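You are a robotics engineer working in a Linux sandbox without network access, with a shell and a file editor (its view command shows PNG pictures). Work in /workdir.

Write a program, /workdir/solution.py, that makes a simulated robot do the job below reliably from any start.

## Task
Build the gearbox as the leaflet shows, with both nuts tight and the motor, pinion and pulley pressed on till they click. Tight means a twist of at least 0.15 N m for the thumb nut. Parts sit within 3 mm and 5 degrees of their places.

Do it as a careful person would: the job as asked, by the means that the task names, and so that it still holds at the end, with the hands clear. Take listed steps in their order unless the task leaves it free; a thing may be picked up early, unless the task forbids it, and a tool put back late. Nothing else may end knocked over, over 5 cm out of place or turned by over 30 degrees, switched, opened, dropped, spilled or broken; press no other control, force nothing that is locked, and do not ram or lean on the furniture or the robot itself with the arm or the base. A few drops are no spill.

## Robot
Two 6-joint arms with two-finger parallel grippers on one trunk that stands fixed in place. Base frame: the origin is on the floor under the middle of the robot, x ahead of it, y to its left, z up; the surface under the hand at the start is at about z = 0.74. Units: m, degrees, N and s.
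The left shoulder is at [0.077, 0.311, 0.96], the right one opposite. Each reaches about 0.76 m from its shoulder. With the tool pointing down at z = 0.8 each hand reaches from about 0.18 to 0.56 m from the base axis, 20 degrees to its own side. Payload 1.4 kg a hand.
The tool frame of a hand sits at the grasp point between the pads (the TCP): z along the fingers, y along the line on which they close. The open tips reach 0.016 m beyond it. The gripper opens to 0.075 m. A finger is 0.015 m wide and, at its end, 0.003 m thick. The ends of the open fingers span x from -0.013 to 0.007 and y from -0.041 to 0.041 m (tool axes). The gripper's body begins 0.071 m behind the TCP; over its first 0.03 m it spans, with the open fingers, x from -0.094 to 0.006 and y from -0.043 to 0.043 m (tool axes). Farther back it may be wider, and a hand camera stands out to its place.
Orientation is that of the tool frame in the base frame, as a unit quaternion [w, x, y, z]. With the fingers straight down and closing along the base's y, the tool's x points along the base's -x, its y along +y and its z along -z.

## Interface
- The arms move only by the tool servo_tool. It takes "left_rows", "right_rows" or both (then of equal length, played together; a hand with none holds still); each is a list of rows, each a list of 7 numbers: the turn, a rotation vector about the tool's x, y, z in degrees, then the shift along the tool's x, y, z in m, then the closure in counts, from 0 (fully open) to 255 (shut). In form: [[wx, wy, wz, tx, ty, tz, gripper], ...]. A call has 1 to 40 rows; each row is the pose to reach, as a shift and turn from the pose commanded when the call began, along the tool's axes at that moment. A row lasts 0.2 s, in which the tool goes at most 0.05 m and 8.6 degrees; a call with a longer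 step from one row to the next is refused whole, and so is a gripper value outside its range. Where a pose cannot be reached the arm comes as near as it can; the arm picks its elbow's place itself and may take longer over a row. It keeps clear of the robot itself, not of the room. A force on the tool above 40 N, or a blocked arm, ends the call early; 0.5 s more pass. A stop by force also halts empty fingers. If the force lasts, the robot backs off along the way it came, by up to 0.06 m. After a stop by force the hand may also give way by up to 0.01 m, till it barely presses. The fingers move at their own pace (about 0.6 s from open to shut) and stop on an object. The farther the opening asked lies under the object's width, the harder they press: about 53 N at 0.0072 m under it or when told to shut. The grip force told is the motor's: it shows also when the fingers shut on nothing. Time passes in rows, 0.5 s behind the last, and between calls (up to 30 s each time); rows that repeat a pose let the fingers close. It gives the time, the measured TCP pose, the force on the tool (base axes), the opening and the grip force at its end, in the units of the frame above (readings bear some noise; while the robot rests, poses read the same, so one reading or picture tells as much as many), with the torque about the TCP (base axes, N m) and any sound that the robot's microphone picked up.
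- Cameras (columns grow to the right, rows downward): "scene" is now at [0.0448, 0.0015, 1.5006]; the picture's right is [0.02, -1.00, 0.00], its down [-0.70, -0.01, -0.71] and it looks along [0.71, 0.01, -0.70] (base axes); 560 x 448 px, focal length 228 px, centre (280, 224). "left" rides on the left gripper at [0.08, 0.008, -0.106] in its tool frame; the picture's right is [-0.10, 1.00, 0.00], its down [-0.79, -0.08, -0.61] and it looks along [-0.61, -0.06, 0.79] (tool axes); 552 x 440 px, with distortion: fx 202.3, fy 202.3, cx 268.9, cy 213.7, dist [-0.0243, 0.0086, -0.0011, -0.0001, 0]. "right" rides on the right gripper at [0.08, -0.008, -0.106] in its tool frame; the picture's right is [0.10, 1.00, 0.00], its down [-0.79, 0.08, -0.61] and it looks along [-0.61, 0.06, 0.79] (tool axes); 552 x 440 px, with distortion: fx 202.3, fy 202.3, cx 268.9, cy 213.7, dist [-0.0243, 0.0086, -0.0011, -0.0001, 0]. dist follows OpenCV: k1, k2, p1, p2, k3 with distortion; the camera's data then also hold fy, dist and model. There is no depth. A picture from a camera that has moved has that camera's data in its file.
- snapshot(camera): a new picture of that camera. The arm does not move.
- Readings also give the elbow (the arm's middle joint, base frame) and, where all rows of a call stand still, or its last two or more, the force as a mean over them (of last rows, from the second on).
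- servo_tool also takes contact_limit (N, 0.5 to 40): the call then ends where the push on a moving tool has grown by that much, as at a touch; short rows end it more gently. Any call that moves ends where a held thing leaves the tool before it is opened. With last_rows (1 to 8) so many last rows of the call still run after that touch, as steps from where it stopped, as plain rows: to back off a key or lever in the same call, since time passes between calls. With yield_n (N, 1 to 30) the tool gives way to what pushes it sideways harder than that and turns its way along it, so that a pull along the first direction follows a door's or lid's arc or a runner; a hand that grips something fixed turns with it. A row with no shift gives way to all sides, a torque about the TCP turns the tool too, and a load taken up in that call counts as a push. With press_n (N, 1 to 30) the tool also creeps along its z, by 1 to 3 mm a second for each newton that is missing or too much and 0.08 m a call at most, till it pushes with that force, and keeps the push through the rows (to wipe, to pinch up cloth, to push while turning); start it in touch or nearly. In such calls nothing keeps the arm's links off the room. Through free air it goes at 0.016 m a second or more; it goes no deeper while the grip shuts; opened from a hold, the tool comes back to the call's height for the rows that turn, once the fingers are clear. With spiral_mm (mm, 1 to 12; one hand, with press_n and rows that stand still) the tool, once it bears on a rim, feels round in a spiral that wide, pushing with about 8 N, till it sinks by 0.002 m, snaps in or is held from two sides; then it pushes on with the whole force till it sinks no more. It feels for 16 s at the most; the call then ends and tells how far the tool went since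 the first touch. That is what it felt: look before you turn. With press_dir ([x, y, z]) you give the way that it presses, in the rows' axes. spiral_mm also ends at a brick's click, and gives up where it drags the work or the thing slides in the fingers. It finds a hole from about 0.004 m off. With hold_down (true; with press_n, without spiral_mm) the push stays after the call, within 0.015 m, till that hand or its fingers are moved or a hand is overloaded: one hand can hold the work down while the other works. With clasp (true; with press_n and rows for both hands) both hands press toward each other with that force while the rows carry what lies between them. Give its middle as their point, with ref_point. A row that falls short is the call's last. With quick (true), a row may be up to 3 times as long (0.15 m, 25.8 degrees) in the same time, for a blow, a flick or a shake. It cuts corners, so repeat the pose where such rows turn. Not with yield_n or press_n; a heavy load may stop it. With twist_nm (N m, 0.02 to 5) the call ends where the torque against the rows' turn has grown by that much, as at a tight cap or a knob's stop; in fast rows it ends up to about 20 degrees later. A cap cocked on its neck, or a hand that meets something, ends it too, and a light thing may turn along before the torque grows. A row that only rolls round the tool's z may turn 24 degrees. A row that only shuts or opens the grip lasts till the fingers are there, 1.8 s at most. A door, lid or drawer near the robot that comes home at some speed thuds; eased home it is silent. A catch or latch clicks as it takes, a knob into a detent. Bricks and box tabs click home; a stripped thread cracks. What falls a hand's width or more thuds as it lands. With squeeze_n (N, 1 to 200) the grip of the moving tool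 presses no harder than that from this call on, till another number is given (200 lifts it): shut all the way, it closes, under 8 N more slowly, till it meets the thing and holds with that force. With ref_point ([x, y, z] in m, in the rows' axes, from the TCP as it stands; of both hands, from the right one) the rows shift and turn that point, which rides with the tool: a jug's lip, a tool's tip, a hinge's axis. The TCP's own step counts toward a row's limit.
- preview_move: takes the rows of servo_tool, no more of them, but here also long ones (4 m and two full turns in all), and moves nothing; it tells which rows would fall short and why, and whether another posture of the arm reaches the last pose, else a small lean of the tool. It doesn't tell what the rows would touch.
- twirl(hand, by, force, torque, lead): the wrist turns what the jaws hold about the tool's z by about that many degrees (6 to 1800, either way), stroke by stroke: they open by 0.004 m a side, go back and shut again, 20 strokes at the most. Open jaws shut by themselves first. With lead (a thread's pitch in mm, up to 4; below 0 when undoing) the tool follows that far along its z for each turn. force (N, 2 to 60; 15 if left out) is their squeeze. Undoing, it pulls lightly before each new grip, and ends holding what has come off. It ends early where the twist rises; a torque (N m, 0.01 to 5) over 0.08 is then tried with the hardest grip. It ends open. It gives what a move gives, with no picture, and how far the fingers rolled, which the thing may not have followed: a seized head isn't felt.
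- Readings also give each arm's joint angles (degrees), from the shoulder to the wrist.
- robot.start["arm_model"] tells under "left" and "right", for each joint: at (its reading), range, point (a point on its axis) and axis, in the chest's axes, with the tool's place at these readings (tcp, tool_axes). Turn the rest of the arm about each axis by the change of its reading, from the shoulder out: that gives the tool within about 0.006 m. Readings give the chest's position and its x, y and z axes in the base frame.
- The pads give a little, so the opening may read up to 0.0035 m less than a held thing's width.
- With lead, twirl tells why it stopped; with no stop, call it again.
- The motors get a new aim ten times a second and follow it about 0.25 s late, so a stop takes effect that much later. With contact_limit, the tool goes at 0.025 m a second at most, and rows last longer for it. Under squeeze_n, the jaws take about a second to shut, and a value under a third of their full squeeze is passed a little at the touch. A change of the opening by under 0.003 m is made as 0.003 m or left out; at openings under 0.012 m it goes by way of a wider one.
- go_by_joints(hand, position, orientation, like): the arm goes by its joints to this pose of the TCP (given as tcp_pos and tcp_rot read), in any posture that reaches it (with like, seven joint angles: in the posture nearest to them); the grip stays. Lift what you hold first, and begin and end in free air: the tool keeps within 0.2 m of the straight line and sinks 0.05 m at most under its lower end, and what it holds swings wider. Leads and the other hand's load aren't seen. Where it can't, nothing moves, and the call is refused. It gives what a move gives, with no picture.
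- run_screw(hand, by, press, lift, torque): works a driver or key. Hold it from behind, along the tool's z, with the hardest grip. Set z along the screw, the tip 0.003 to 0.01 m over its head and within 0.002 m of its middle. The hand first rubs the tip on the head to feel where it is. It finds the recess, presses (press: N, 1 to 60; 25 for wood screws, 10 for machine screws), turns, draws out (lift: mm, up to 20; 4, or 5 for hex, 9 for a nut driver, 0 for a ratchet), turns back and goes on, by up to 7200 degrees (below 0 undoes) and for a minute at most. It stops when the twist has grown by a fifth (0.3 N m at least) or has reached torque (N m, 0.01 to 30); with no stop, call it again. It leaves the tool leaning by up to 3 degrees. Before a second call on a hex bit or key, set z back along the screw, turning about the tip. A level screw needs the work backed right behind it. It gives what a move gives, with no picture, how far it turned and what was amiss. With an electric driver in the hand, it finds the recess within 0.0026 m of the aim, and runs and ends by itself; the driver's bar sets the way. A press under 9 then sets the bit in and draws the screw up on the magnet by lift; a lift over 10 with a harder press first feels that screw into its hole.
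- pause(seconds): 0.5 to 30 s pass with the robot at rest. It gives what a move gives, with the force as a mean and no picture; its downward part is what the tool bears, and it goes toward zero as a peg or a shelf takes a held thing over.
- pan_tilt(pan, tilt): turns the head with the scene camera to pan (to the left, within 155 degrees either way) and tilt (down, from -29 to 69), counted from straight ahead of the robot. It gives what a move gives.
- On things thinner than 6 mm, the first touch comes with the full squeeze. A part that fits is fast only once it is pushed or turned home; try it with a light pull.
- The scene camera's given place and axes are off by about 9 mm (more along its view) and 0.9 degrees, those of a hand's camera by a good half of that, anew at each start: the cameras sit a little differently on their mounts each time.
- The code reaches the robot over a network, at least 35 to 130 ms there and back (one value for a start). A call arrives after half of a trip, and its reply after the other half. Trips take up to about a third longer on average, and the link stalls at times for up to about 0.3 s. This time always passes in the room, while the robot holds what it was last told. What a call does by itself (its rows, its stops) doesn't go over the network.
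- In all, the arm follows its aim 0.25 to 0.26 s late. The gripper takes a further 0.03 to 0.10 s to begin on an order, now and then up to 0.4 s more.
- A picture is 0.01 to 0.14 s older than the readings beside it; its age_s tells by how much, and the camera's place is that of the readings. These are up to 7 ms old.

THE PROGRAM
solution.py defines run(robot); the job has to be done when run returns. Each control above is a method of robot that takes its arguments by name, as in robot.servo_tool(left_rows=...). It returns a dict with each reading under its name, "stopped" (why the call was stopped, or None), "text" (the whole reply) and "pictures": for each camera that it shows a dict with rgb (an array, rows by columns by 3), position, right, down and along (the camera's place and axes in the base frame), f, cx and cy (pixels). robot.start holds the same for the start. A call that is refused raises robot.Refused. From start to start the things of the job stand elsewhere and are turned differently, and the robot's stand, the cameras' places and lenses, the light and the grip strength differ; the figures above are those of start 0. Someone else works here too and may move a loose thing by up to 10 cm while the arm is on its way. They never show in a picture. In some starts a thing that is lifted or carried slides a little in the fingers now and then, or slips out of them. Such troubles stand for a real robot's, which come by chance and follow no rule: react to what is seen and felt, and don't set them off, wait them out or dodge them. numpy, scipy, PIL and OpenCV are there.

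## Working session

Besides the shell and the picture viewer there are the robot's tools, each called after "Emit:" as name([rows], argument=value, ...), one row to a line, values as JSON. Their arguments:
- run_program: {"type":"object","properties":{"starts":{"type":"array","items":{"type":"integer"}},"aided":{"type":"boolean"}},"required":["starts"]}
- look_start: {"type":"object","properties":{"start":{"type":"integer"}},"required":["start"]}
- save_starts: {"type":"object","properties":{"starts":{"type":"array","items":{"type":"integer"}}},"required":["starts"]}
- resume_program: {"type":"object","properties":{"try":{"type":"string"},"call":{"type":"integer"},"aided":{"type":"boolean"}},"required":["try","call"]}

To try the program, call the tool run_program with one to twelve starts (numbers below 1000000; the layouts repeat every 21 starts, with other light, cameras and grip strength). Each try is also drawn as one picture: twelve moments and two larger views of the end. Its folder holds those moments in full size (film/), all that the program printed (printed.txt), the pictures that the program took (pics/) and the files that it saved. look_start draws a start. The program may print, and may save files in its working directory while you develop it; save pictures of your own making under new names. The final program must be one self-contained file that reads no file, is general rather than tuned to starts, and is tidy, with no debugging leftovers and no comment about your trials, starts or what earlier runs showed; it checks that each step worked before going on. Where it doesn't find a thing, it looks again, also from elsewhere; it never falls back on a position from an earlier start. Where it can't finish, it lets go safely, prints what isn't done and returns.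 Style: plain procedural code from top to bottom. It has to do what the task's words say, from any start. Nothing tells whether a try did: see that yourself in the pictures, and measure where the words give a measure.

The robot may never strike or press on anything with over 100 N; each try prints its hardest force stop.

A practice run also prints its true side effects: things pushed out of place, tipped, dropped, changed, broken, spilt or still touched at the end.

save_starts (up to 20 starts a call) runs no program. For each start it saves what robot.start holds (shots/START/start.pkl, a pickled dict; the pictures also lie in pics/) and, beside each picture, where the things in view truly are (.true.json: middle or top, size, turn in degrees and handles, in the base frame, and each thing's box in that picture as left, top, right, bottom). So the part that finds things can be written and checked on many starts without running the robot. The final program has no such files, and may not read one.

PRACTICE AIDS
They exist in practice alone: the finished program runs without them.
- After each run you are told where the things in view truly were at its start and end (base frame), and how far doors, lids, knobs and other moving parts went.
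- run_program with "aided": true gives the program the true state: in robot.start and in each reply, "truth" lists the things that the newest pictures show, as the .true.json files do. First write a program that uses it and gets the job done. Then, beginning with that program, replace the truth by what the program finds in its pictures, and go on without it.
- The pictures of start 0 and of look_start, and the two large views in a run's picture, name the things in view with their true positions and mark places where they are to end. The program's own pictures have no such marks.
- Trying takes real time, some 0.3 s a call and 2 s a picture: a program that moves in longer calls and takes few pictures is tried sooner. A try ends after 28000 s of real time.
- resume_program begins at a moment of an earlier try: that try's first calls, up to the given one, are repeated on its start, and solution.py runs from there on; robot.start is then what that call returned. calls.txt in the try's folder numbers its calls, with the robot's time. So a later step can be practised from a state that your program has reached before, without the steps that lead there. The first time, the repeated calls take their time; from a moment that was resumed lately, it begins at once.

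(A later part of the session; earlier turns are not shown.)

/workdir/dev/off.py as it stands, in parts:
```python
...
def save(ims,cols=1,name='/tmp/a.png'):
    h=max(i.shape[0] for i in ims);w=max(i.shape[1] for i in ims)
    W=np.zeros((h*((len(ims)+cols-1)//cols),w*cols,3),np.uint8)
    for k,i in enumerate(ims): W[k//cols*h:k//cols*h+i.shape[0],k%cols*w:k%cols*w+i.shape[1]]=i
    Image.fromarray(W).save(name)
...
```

```bash
cd /workdir; md5sum solution.py dev/final_029.py; wc -l solution.py; ls runs | tail -15; ls runs/029_start86; ls runs/029_start86/pics | tail -40
```

```text
6c22b9b6903c6e7fa0390b2cf7f520e6  solution.py
6c22b9b6903c6e7fa0390b2cf7f520e6  dev/final_029.py
2141 solution.py
028_start26
028_start37
028_start55
029_start119
029_start50
029_start51
029_start53
029_start57
029_start58
029_start59
029_start75
029_start76
029_start84
029_start86
029_start89
calls.txt
film
film.png
pics
printed.txt
solution.py
524_right.json
524_right.png
529_right.json
529_right.png
534_right.json
534_right.png
540_right.json
540_right.png
545_right.json
545_right.png
550_right.json
550_right.png
555_right.json
555_right.png
561_right.json
561_right.png
596_right.json
596_right.png
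597_left.json
597_left.png
600_left.json
600_left.png
601_right.json
601_right.png
603_right.json
603_right.png
608_right.json
608_right.png
609_left.json
609_left.png
621_left.json
621_left.png
622_right.json
622_right.png
623_left.json
623_left.png
626_right.json
626_right.png
627_left.json
627_left.png
```

View /workdir/runs/029_start86/film.png

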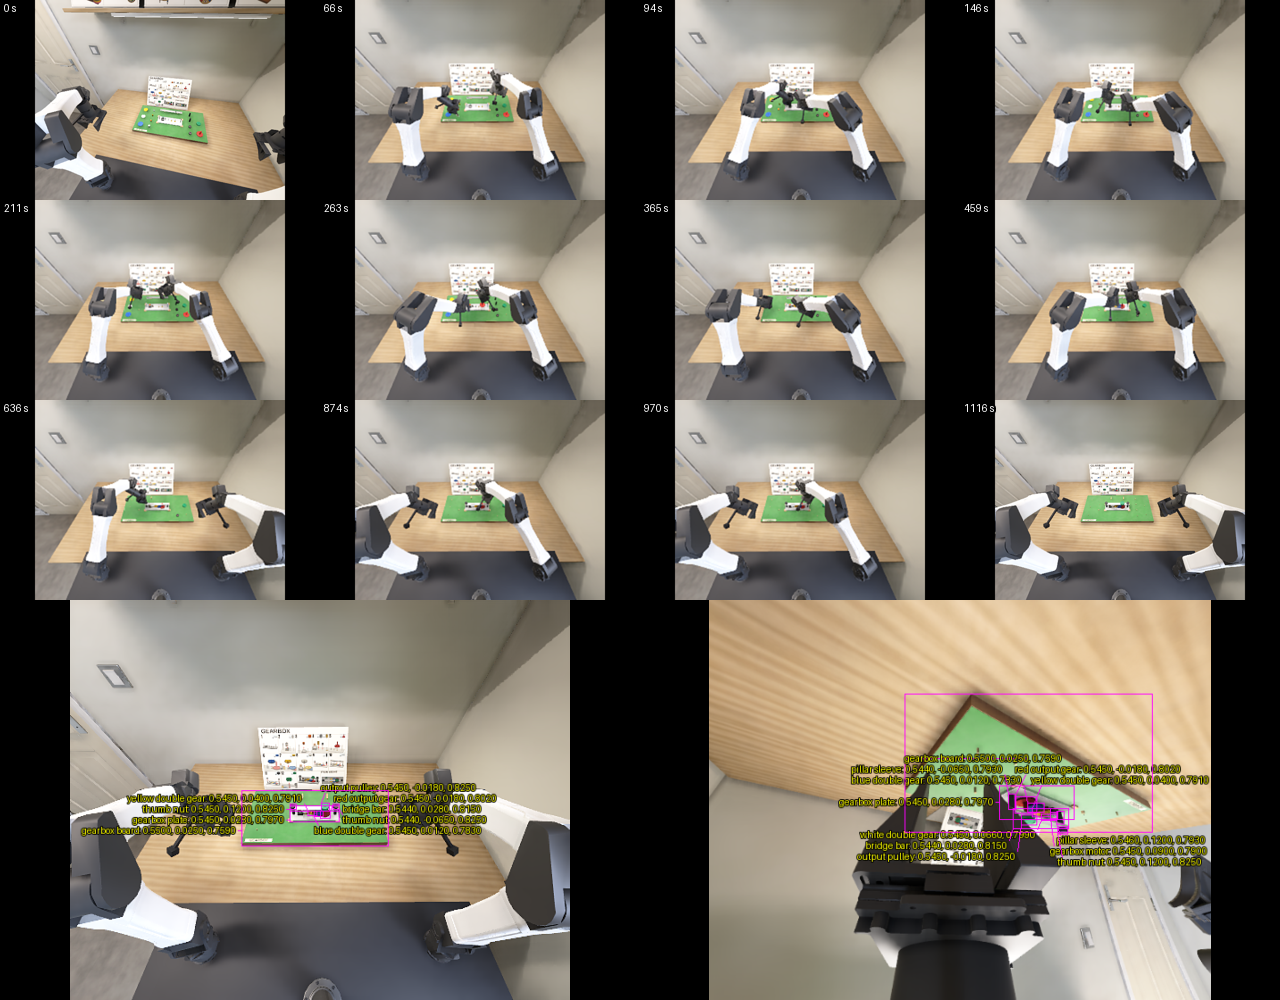

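```bash
cd /workdir; cat runs/029_start86/printed.txt | tail -60; ls runs/029_start86/film; grep -n -i "click" runs/029_start86/calls.txt | head -20; head -5 runs/029_start86/calls.txt
```

```text
The gearbox is built.
00_0s.png
01_66s.png
02_94s.png
03_146s.png
04_211s.png
05_263s.png
06_365s.png
07_459s.png
08_636s.png
09_874s.png
10_970s.png
11_1116s.png
1 1.0 s go_by_joints
2 2.0 s go_by_joints
3 3.2 s pan_tilt
4 3.3 s snapshot
5 6.8 s servo_tool
```

```bash
cd /workdir; for s in 86 89 50 59; do echo "== $s"; ls runs/029_start$s/pics/*.png | xargs -n1 basename | tr '\n' ' ' | cut -c1-3000; echo; done; grep -n "^def " solution.py | tail -50; sed -n '/^def run/,$p' solution.py
```

```text
== 86
000_left.png 000_right.png 000_scene.png 004_scene.png 009_left.png 011_right.png 014_left.png 016_right.png 019_left.png 022_left.png 024_left.png 028_right.png 029_left.png 032_left.png 037_left.png 038_right.png 055_right.png 056_left.png 057_right.png 060_left.png 061_right.png 065_right.png 066_left.png 068_left.png 077_left.png 078_right.png 092_right.png 093_left.png 094_right.png 098_left.png 099_right.png 103_right.png 104_left.png 106_left.png 111_left.png 112_right.png 121_left.png 122_right.png 125_left.png 126_right.png 130_right.png 131_left.png 133_left.png 138_left.png 139_right.png 146_left.png 147_right.png 150_left.png 151_right.png 155_left.png 156_right.png 158_right.png 162_right.png 163_left.png 172_right.png 173_left.png 177_right.png 178_left.png 181_right.png 182_left.png 184_left.png 189_left.png 190_right.png 198_left.png 199_right.png 202_left.png 203_right.png 206_right.png 207_left.png 210_left.png 214_left.png 215_right.png 224_left.png 225_right.png 228_left.png 229_right.png 231_left.png 233_left.png 238_left.png 239_right.png 246_left.png 247_right.png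 251_left.png 252_right.png 255_left.png 256_right.png 258_right.png 263_right.png 264_left.png 272_right.png 273_left.png 276_right.png 277_left.png 281_left.png 282_right.png 284_right.png 288_right.png 289_left.png 298_right.png 299_left.png 302_right.png 303_left.png 307_left.png 308_right.png 311_right.png 314_right.png 316_right.png 317_left.png 321_right.png 322_left.png 331_right.png 332_left.png 335_right.png 336_left.png 339_right.png 340_left.png 343_left.png 346_left.png 352_right.png 353_left.png 354_right.png 362_left.png 364_left.png 369_left.png 374_left.png 380_left.png 385_left.png 391_left.png 396_left.png 401_left.png 407_left.png 412_left.png 417_left.png 423_left.png 428_left.png 433_left.png 439_left.png 444_left.png 462_left.png 463_right.png 466_left.png 467_right.png 469_right.png 473_right.png 474_left.png 479_right.png 481_right.png 487_right.png 492_right.png 497_right.png 503_right.png 508_right.png 513_right.png 518_right.png 524_right.png 529_right.png 534_right.png 540_right.png 545_right.png 550_right.png 555_right.png 561_right.png 596_right.png 597_left.png 600_left.png 601_right.png 603_right.png 608_right.png 609_left.png 621_left.png 622_right.png 623_left.png 626_right.png 627_left.png 

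== 89
000_left.png 000_right.png 000_scene.png 004_scene.png 009_left.png 011_right.png 014_left.png 016_right.png 019_left.png 022_left.png 024_left.png 028_right.png 029_left.png 032_left.png 037_left.png 038_right.png 051_right.png 052_left.png 053_right.png 056_left.png 057_right.png 062_right.png 063_left.png 065_left.png 070_left.png 071_right.png 086_right.png 087_left.png 088_right.png 092_left.png 093_right.png 097_right.png 098_left.png 100_left.png 105_left.png 106_right.png 114_left.png 115_right.png 118_left.png 119_right.png 123_right.png 124_left.png 126_left.png 131_left.png 132_right.png 139_left.png 140_right.png 143_left.png 144_right.png 148_left.png 149_right.png 151_right.png 155_right.png 156_left.png 165_right.png 166_left.png 170_right.png 171_left.png 174_right.png 175_left.png 177_left.png 182_left.png 183_right.png 192_left.png 193_right.png 196_left.png 197_right.png 201_right.png 202_left.png 204_left.png 208_left.png 209_right.png 216_left.png 217_right.png 220_left.png 221_right.png 225_right.png 226_left.png 228_left.png 233_left.png 234_right.png 241_left.png 242_right.png 245_left.png 246_right.png 249_left.png 250_right.png 253_right.png 257_right.png 258_left.png 265_right.png 266_left.png 270_right.png 271_left.png 274_left.png 275_right.png 277_right.png 282_right.png 283_left.png 291_right.png 292_left.png 295_right.png 296_left.png 300_left.png 301_right.png 303_right.png 306_right.png 308_right.png 309_left.png 312_right.png 313_left.png 319_right.png 320_left.png 323_right.png 324_left.png 327_left.png 329_left.png 335_right.png 336_left.png 337_right.png 341_left.png 342_right.png 344_left.png 345_right.png 348_left.png 349_right.png 356_left.png 358_left.png 360_left.png 366_left.png 371_left.png 376_left.png 382_left.png 387_left.png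 393_left.png 398_left.png 403_left.png 409_left.png 414_left.png 419_left.png 425_left.png 430_left.png 435_left.png 441_left.png 457_left.png 458_right.png 461_left.png 462_right.png 465_right.png 470_right.png 471_left.png 477_right.png 479_right.png 484_right.png 490_right.png 495_right.png 500_right.png 506_right.png 511_right.png 516_right.png 521_right.png 527_right.png 532_right.png 537_right.png 542_right.png 548_right.png 553_right.png 558_right.png 595_right.png 608_right.png 609_left.png 612_left.png 613_right.png 615_right.png 620_right.png 621_left.png 632_left.png 633_right.png 634_left.png 637_right.png 638_left.png 

== 50
000_left.png 000_right.png 000_scene.png 004_scene.png 009_left.png 011_right.png 014_left.png 016_right.png 019_left.png 022_left.png 024_left.png 028_right.png 029_left.png 032_left.png 037_left.png 038_right.png 054_right.png 055_left.png 056_right.png 059_left.png 060_right.png 064_right.png 065_left.png 068_left.png 072_left.png 074_right.png 085_right.png 086_left.png 087_right.png 090_left.png 091_right.png 095_right.png 096_left.png 098_left.png 103_left.png 104_right.png 113_left.png 114_right.png 118_left.png 119_right.png 123_right.png 124_left.png 126_left.png 132_left.png 133_right.png 139_left.png 140_right.png 144_left.png 145_right.png 148_left.png 150_right.png 152_right.png 156_right.png 157_left.png 166_right.png 167_left.png 171_right.png 172_left.png 175_right.png 176_left.png 178_left.png 183_left.png 184_right.png 192_left.png 193_right.png 196_left.png 197_right.png 201_right.png 202_left.png 204_left.png 209_left.png 210_right.png 216_left.png 217_right.png 220_left.png 221_right.png 224_right.png 225_left.png 227_left.png 232_left.png 233_right.png 242_left.png 243_right.png 246_left.png 247_right.png 250_left.png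 251_right.png 253_right.png 258_right.png 259_left.png 264_right.png 265_left.png 268_right.png 269_left.png 273_left.png 274_right.png 276_right.png 278_right.png 282_right.png 283_left.png 292_right.png 293_left.png 296_right.png 297_left.png 301_right.png 302_left.png 304_left.png 307_left.png 309_left.png 310_right.png 313_left.png 314_right.png 323_left.png 324_right.png 327_left.png 328_right.png 331_left.png 333_left.png 343_right.png 344_left.png 345_right.png 355_left.png 357_left.png 362_left.png 368_left.png 373_left.png 379_left.png 384_left.png 389_left.png 395_left.png 400_left.png 406_left.png 411_left.png 416_left.png 422_left.png 427_left.png 432_left.png 446_left.png 447_right.png 450_left.png 451_right.png 453_right.png 458_right.png 459_left.png 466_right.png 468_right.png 473_right.png 478_right.png 483_right.png 489_right.png 494_right.png 499_right.png 504_right.png 510_right.png 515_right.png 520_right.png 525_right.png 531_right.png 536_right.png 541_right.png 546_right.png 582_right.png 609_right.png 610_left.png 613_left.png 614_right.png 616_right.png 620_right.png 621_left.png 636_left.png 637_right.png 638_left.png 641_right.png 642_left.png 

== 59
000_left.png 000_right.png 000_scene.png 004_scene.png 009_left.png 011_right.png 014_left.png 016_right.png 019_left.png 022_left.png 024_left.png 028_right.png 029_left.png 032_left.png 037_left.png 038_right.png 051_right.png 052_left.png 053_right.png 056_left.png 057_right.png 061_right.png 062_left.png 065_left.png 070_left.png 071_right.png 082_right.png 083_left.png 084_right.png 087_left.png 088_right.png 092_right.png 093_left.png 095_left.png 100_left.png 101_right.png 106_left.png 107_right.png 110_left.png 111_right.png 115_right.png 116_left.png 118_left.png 123_left.png 124_right.png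 131_left.png 132_right.png 135_left.png 136_right.png 140_left.png 141_right.png 143_right.png 148_right.png 149_left.png 158_right.png 159_left.png 162_right.png 163_left.png 167_right.png 168_left.png 170_left.png 174_left.png 175_right.png 184_left.png 185_right.png 188_left.png 189_right.png 193_right.png 194_left.png 196_left.png 200_left.png 201_right.png 210_left.png 211_right.png 214_left.png 215_right.png 219_right.png 220_left.png 222_left.png 226_left.png 227_right.png 234_left.png 235_right.png 238_left.png 239_right.png 243_left.png 244_right.png 246_right.png 250_right.png 251_left.png 259_right.png 260_left.png 263_right.png 264_left.png 267_left.png 268_right.png 270_right.png 275_right.png 276_left.png 281_right.png 282_left.png 285_right.png 286_left.png 291_right.png 292_left.png 294_left.png 299_left.png 301_left.png 302_right.png 307_left.png 308_right.png 313_left.png 314_right.png 317_left.png 318_right.png 321_left.png 324_left.png 330_right.png 331_left.png 332_right.png 342_left.png 344_left.png 350_left.png 355_left.png 360_left.png 366_left.png 371_left.png 377_left.png 382_left.png 387_left.png 393_left.png 398_left.png 404_left.png 409_left.png 414_left.png 420_left.png 433_left.png 434_right.png 437_left.png 438_right.png 440_right.png 445_right.png 446_left.png 454_right.png 456_right.png 461_right.png 467_right.png 472_right.png 477_right.png 482_right.png 488_right.png 493_right.png 498_right.png 503_right.png 509_right.png 514_right.png 519_right.png 524_right.png 530_right.png 535_right.png 571_right.png 598_right.png 599_left.png 602_left.png 603_right.png 605_right.png 609_right.png 610_left.png 624_left.png 625_right.png 626_left.png 629_right.png 630_left.png 

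1424:def plan_peek(target, bearing):
1437:def plan_watch(hand, name):
1467:def match(view, hand, degrees, draw):
1489:def look(hand):
1514:def sound_looks(*hands):
1518:def refit(views, name, step, sigmas):
1531:def is_held_bar(name):
1535:def bar_slips(views):
1547:def hunt(views, name, sigmas):
1561:def confirm(name, sigmas, *hands):
1580:def on_side(hand, x, y, z, heading, tilt):
1585:def crossing(hand, start, goal):
1595:def route(hand, goal):
1613:def regain_aim(hand):
1621:def travel(hand, goal, make_way=True):
1633:def park(hand):
1637:def settle(hand, goal, above, across, upright, tries):
1659:def lower(hand, depth):
1676:def inspect(name, earlier_views=()):
1702:def survey(undisturbed=False):
1727:def take_hold(hand, name):
1749:def tool_over(hand, name, height):
1755:def foot_height(name):
1761:def on_its_pin(name):
1765:def seated(name):
1769:def go_and_watch(hand):
1778:def let_go(hand):
1787:def check_place(hand, name):
1797:def fetch(name, plan):
1833:def lift(hand, name):
1847:def put_down(hand, name):
1860:def check_hold(hand, name):
1867:def bear_down(hand, name, height, newtons):
1873:def wiggle(hand, name, radius, degrees):
1885:def enter(hand, name):
1911:def press(hand, name):
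1927:def seat(hand, name):
1944:def swing(hand, name, tool, heading, newtons=0, **options):
1960:def tighten(hand, name, degrees):
1978:def catch_thread(hand, name, start, end):
1987:def screw_on(hand, name):
2018:def set_up(robot):
2038:def add_pegs():
2046:def free_hands():
2056:def done(name):
2062:def fit_part(name):
2091:def build(name):
2103:def sink_till_touch(hand):
2109:def finish():
2125:def run(robot):
def run(robot):
    try:
        set_up(robot)
    except Failure as failure:
        print(f"Nothing is built: {failure}.")
        return
    left_to_do = list(PARTS)
    try:
        survey(undisturbed=True)
        add_pegs()
        inspect("motor")
    except Failure as failure:
        print(f"At the survey: {failure}.")
    while left_to_do and build(left_to_do[0]):
        left_to_do.pop(0)
    finish()
    print("Not done: " + ", ".join(left_to_do) + "." if left_to_do else "The gearbox is built.")
```

```bash
cd /workdir; cat runs/029_start86/pics/596_right.json; ls dev
```

```text
{"position": [0.4311, -0.0055, 0.9198], "right": [0.4224, 0.9064, 0.008], "down": [0.3261, -0.1602, 0.9317], "along": [0.8456, -0.3909, -0.3633], "f": 202.3, "cx": 268.9, "cy": 213.7, "fy": 202.3, "dist": [-0.0243, 0.0086, -0.0011, -0.0001, 0], "model": "radial", "age_s": 0.034}ba.py
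build.sh
cal.py
cal2.py
common.py
e1.py
e2.py
e3.py
e4.py
ed.py
final.py
final_023.py
final_029.py
hooks.py
kin.py
lib0.py
lib1.py
m2.py
mock.py
model0.py
mont.py
off.py
p1.sh
rec.py
ref.py
relook.py
replay.py
res.py
s1.py
s10.py
s11.py
s12.py
s13.py
s14.py
s15.py
s16.py
s17.py
s18.py
s19.py
s2.py
s3.py
s4.py
s5.py
s6.py
s7.py
s8.py
s9.py
snap.py
src_012
src_013
src_014
src_015
src_016
src_018
src_020
src_021
src_022
src_023
src_027
src_029
st.py
surveys.pkl
t1.py
t2.py
t3.py
t4.py
t5.py
t6.py
t7.py
tints.pkl
u1.py
u2.py
u3.py
u4.py
u5.py
u6.py
u7.py
u8.py
v1.py
v2.py
v3.py
v4.py
v5.py
v6.py
vis.py
w1.py
w2.py
w3.py
w4.py
w5.py
w6.py
w7.py
x1.py
x2.py
x3.py
x4.py
x5.py
x6.py
x7.py
x8.py
x9.py
y1.py
y2.py
y3.py
y4.py
y5.py
y6.py
y7.py
z1.py
z2.py
z3.py
z4.py
```

```bash
cd /workdir; cat > dev/pin029.py <<'E'
import json,numpy as np,cv2
from PIL import Image,ImageDraw
sets={86:['596_right','597_left','609_left','621_left','627_left'],89:['595_right','609_left','621_left','632_left','638_left'],50:['582_right','610_left','621_left','636_left','642_left'],59:['571_right','599_left','610_left','624_left','630_left']}
W=Image.new('RGB',(5*368,4*294))
for r,(s,l) in enumerate(sets.items()):
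    for c,n in enumerate(l):
        im=Image.open(f'runs/029_start{s}/pics/{n}.png').convert('RGB').resize((368,294),Image.LANCZOS)
        ImageDraw.Draw(im).text((3,3),f'{s} {n}',fill=(255,255,0))
        W.paste(im,(c*368,r*294))
W.save('/tmp/pin029.png')
E
python3 dev/pin029.py
```

```text
(no output)
```

View /tmp/pin029.png

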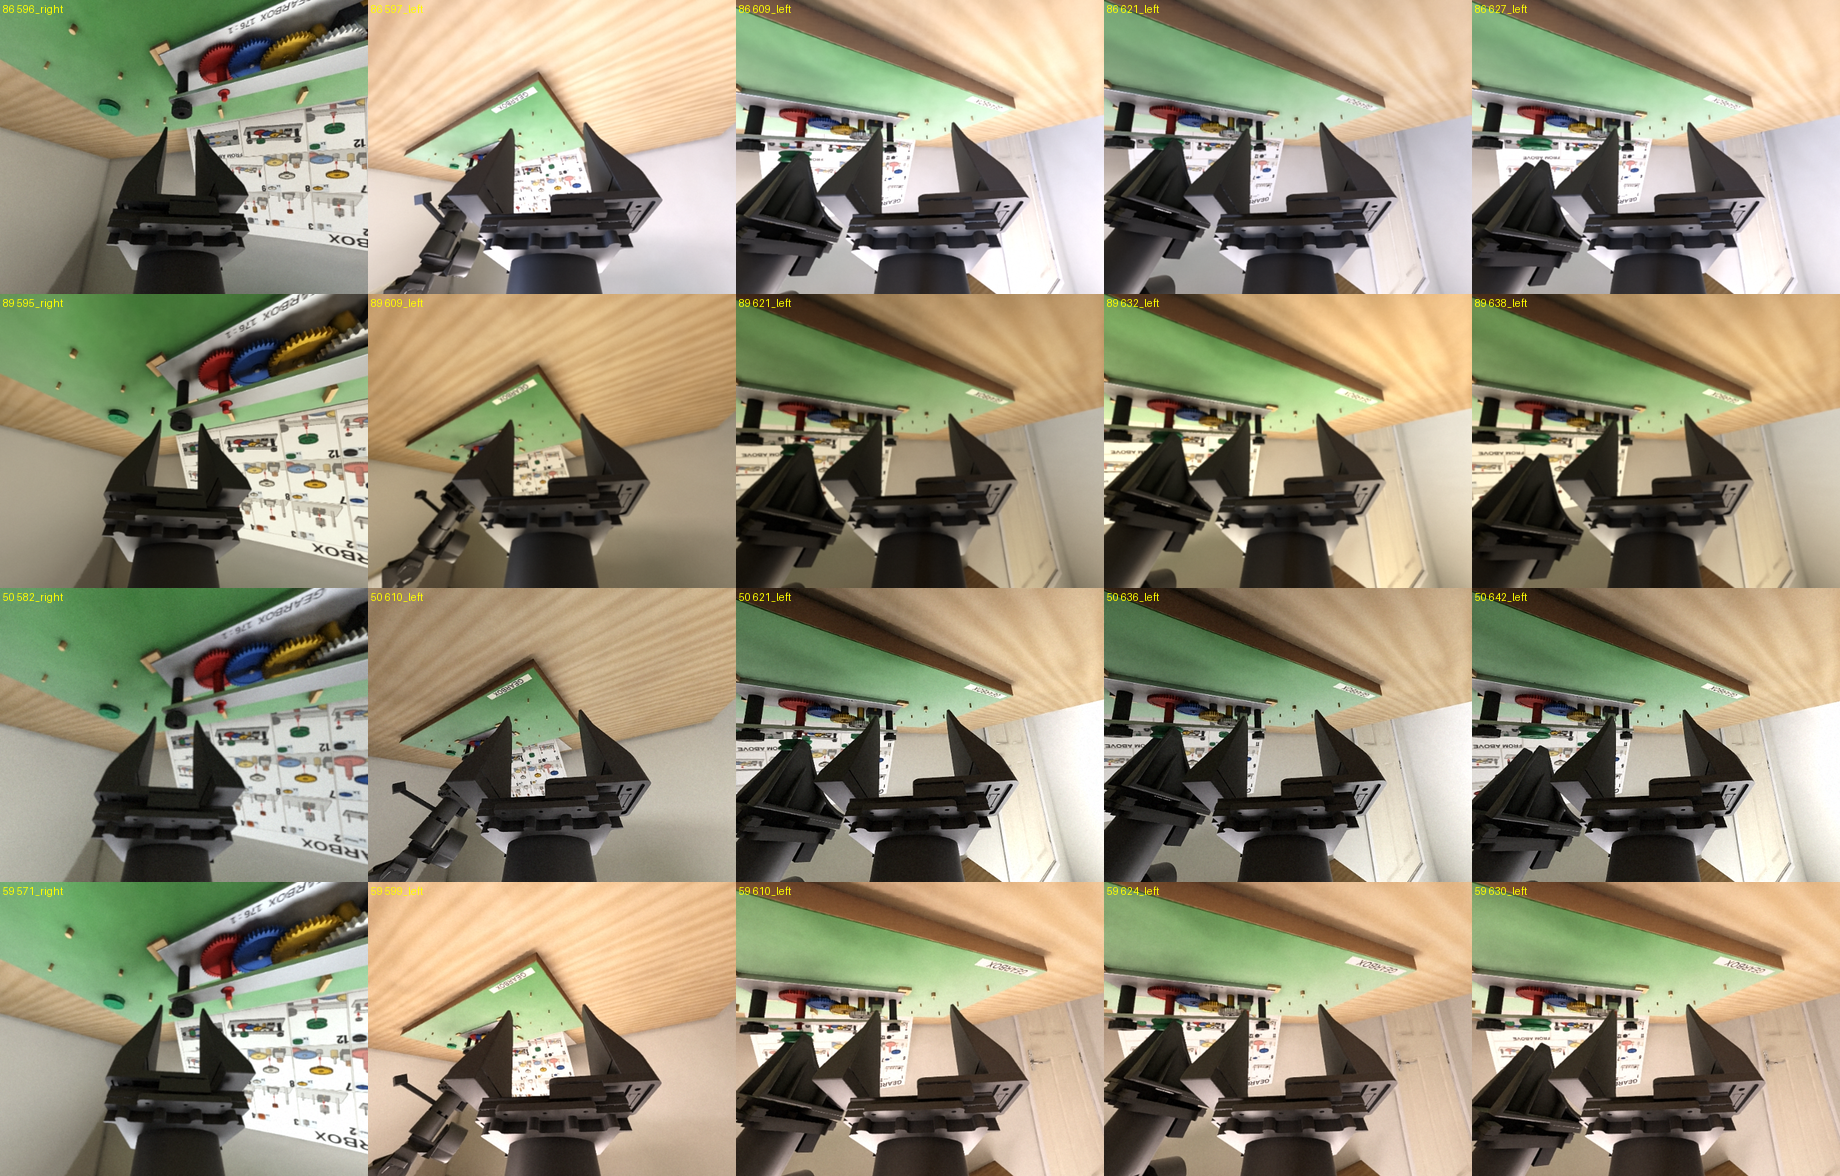

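```bash
cd /workdir; cat > dev/pin029.py <<'E'
import json,numpy as np,cv2
from PIL import Image,ImageDraw
sets={86:['364_left','401_left','444_left','462_left'],89:['360_left','403_left','441_left','457_left'],50:['357_left','400_left','432_left','446_left'],59:['344_left','387_left','420_left','433_left']}
W=Image.new('RGB',(4*460,4*300))
for r,(s,l) in enumerate(sets.items()):
    for c,n in enumerate(l):
        im=Image.open(f'runs/029_start{s}/pics/{n}.png').convert('RGB').crop((60,0,428,240)).rotate(180).resize((460,300),Image.LANCZOS)
        ImageDraw.Draw(im).text((3,3),f'{s} {n}',fill=(255,0,0))
        W.paste(im,(c*460,r*300))
W.save('/tmp/pin029.png')
E
python3 dev/pin029.py
```

```text
(no output)
```

View /tmp/pin029.png

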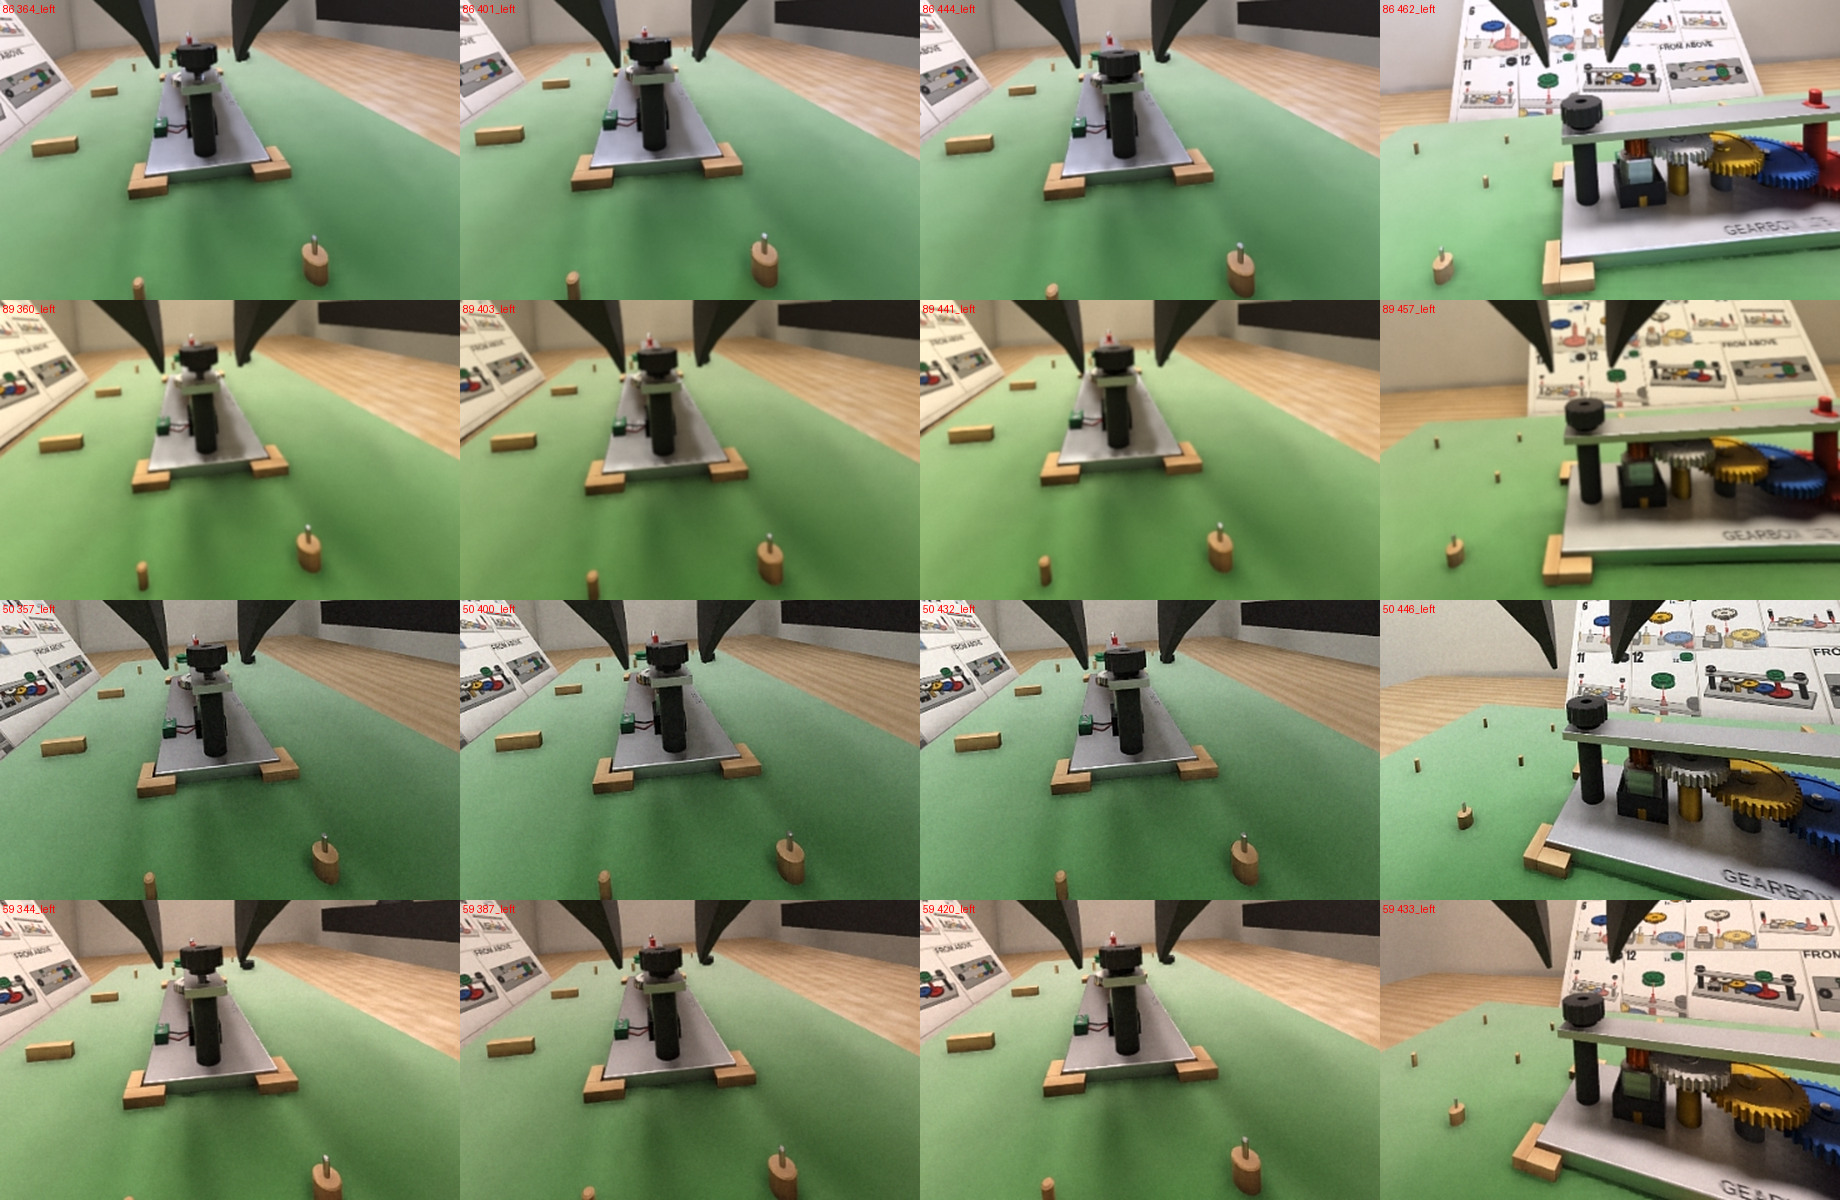

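```bash
cd /workdir; cat > dev/pin029.py <<'E'
import numpy as np
from PIL import Image,ImageDraw
sets={86:'462_left',89:'457_left',50:'446_left',59:'433_left'}
W=Image.new('RGB',(4*440,440))
for c,(s,n) in enumerate(sets.items()):
    im=Image.open(f'runs/029_start{s}/pics/{n}.png').convert('RGB').crop((60,0,428,240)).rotate(180).crop((160,80,270,190)).resize((440,440),Image.BICUBIC)
    im=Image.fromarray((255*(np.asarray(im)/255.)**0.55).astype('uint8'))
    ImageDraw.Draw(im).text((3,3),f'{s} {n}',fill=(255,0,0))
    W.paste(im,(c*440,0))
W.save('/tmp/pin029.png')
E
python3 dev/pin029.py; for s in 86 89 50 51 53 75 57 58 59 76 84 119; do echo -n "$s: "; cat runs/029_start$s/printed.txt | tr '\n' ' '; cmp runs/029_start$s/solution.py solution.py && echo same; done; grep -n -i -E "open\(|truth|pickle|np\.load|imread|imwrite|debug|trial|start [0-9]" solution.py | head; python3 -m py_compile solution.py && echo compiled
```

```text
86: The gearbox is built. same
89: The gearbox is built. same
50: The gearbox is built. same
51: The gearbox is built. same
53: The gearbox is built. same
75: The gearbox is built. same
57: The gearbox is built. same
58: The gearbox is built. same
59: The gearbox is built. same
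76: The gearbox is built. same
84: The gearbox is built. same
119: The gearbox is built. same
compiled
```

View /tmp/pin029.png

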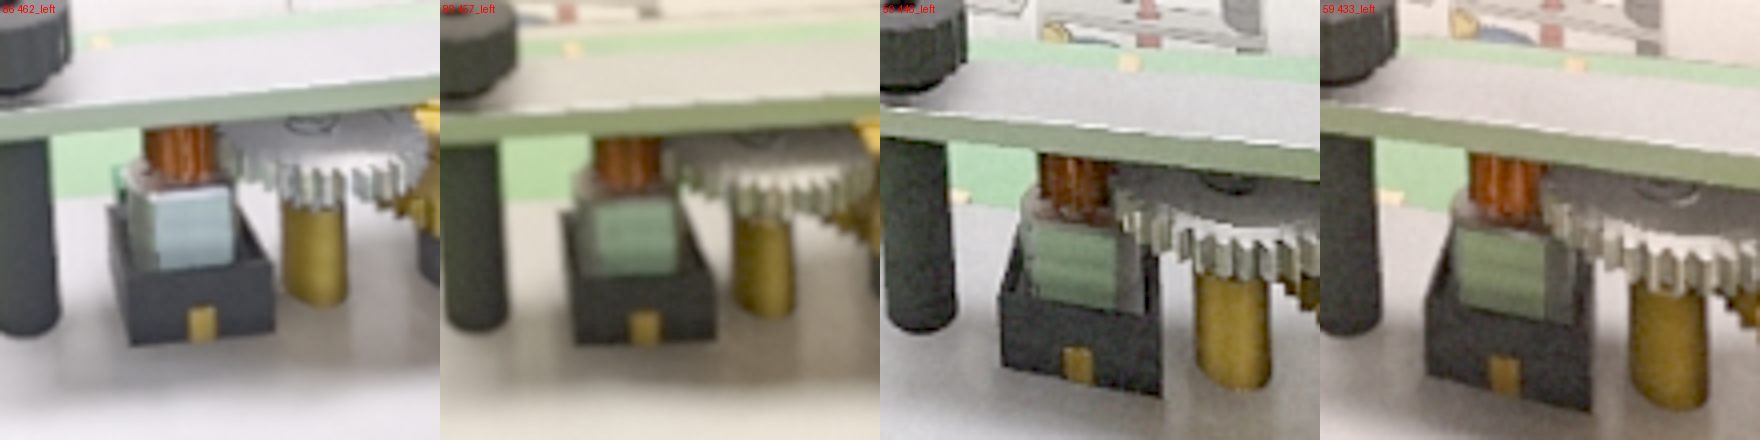

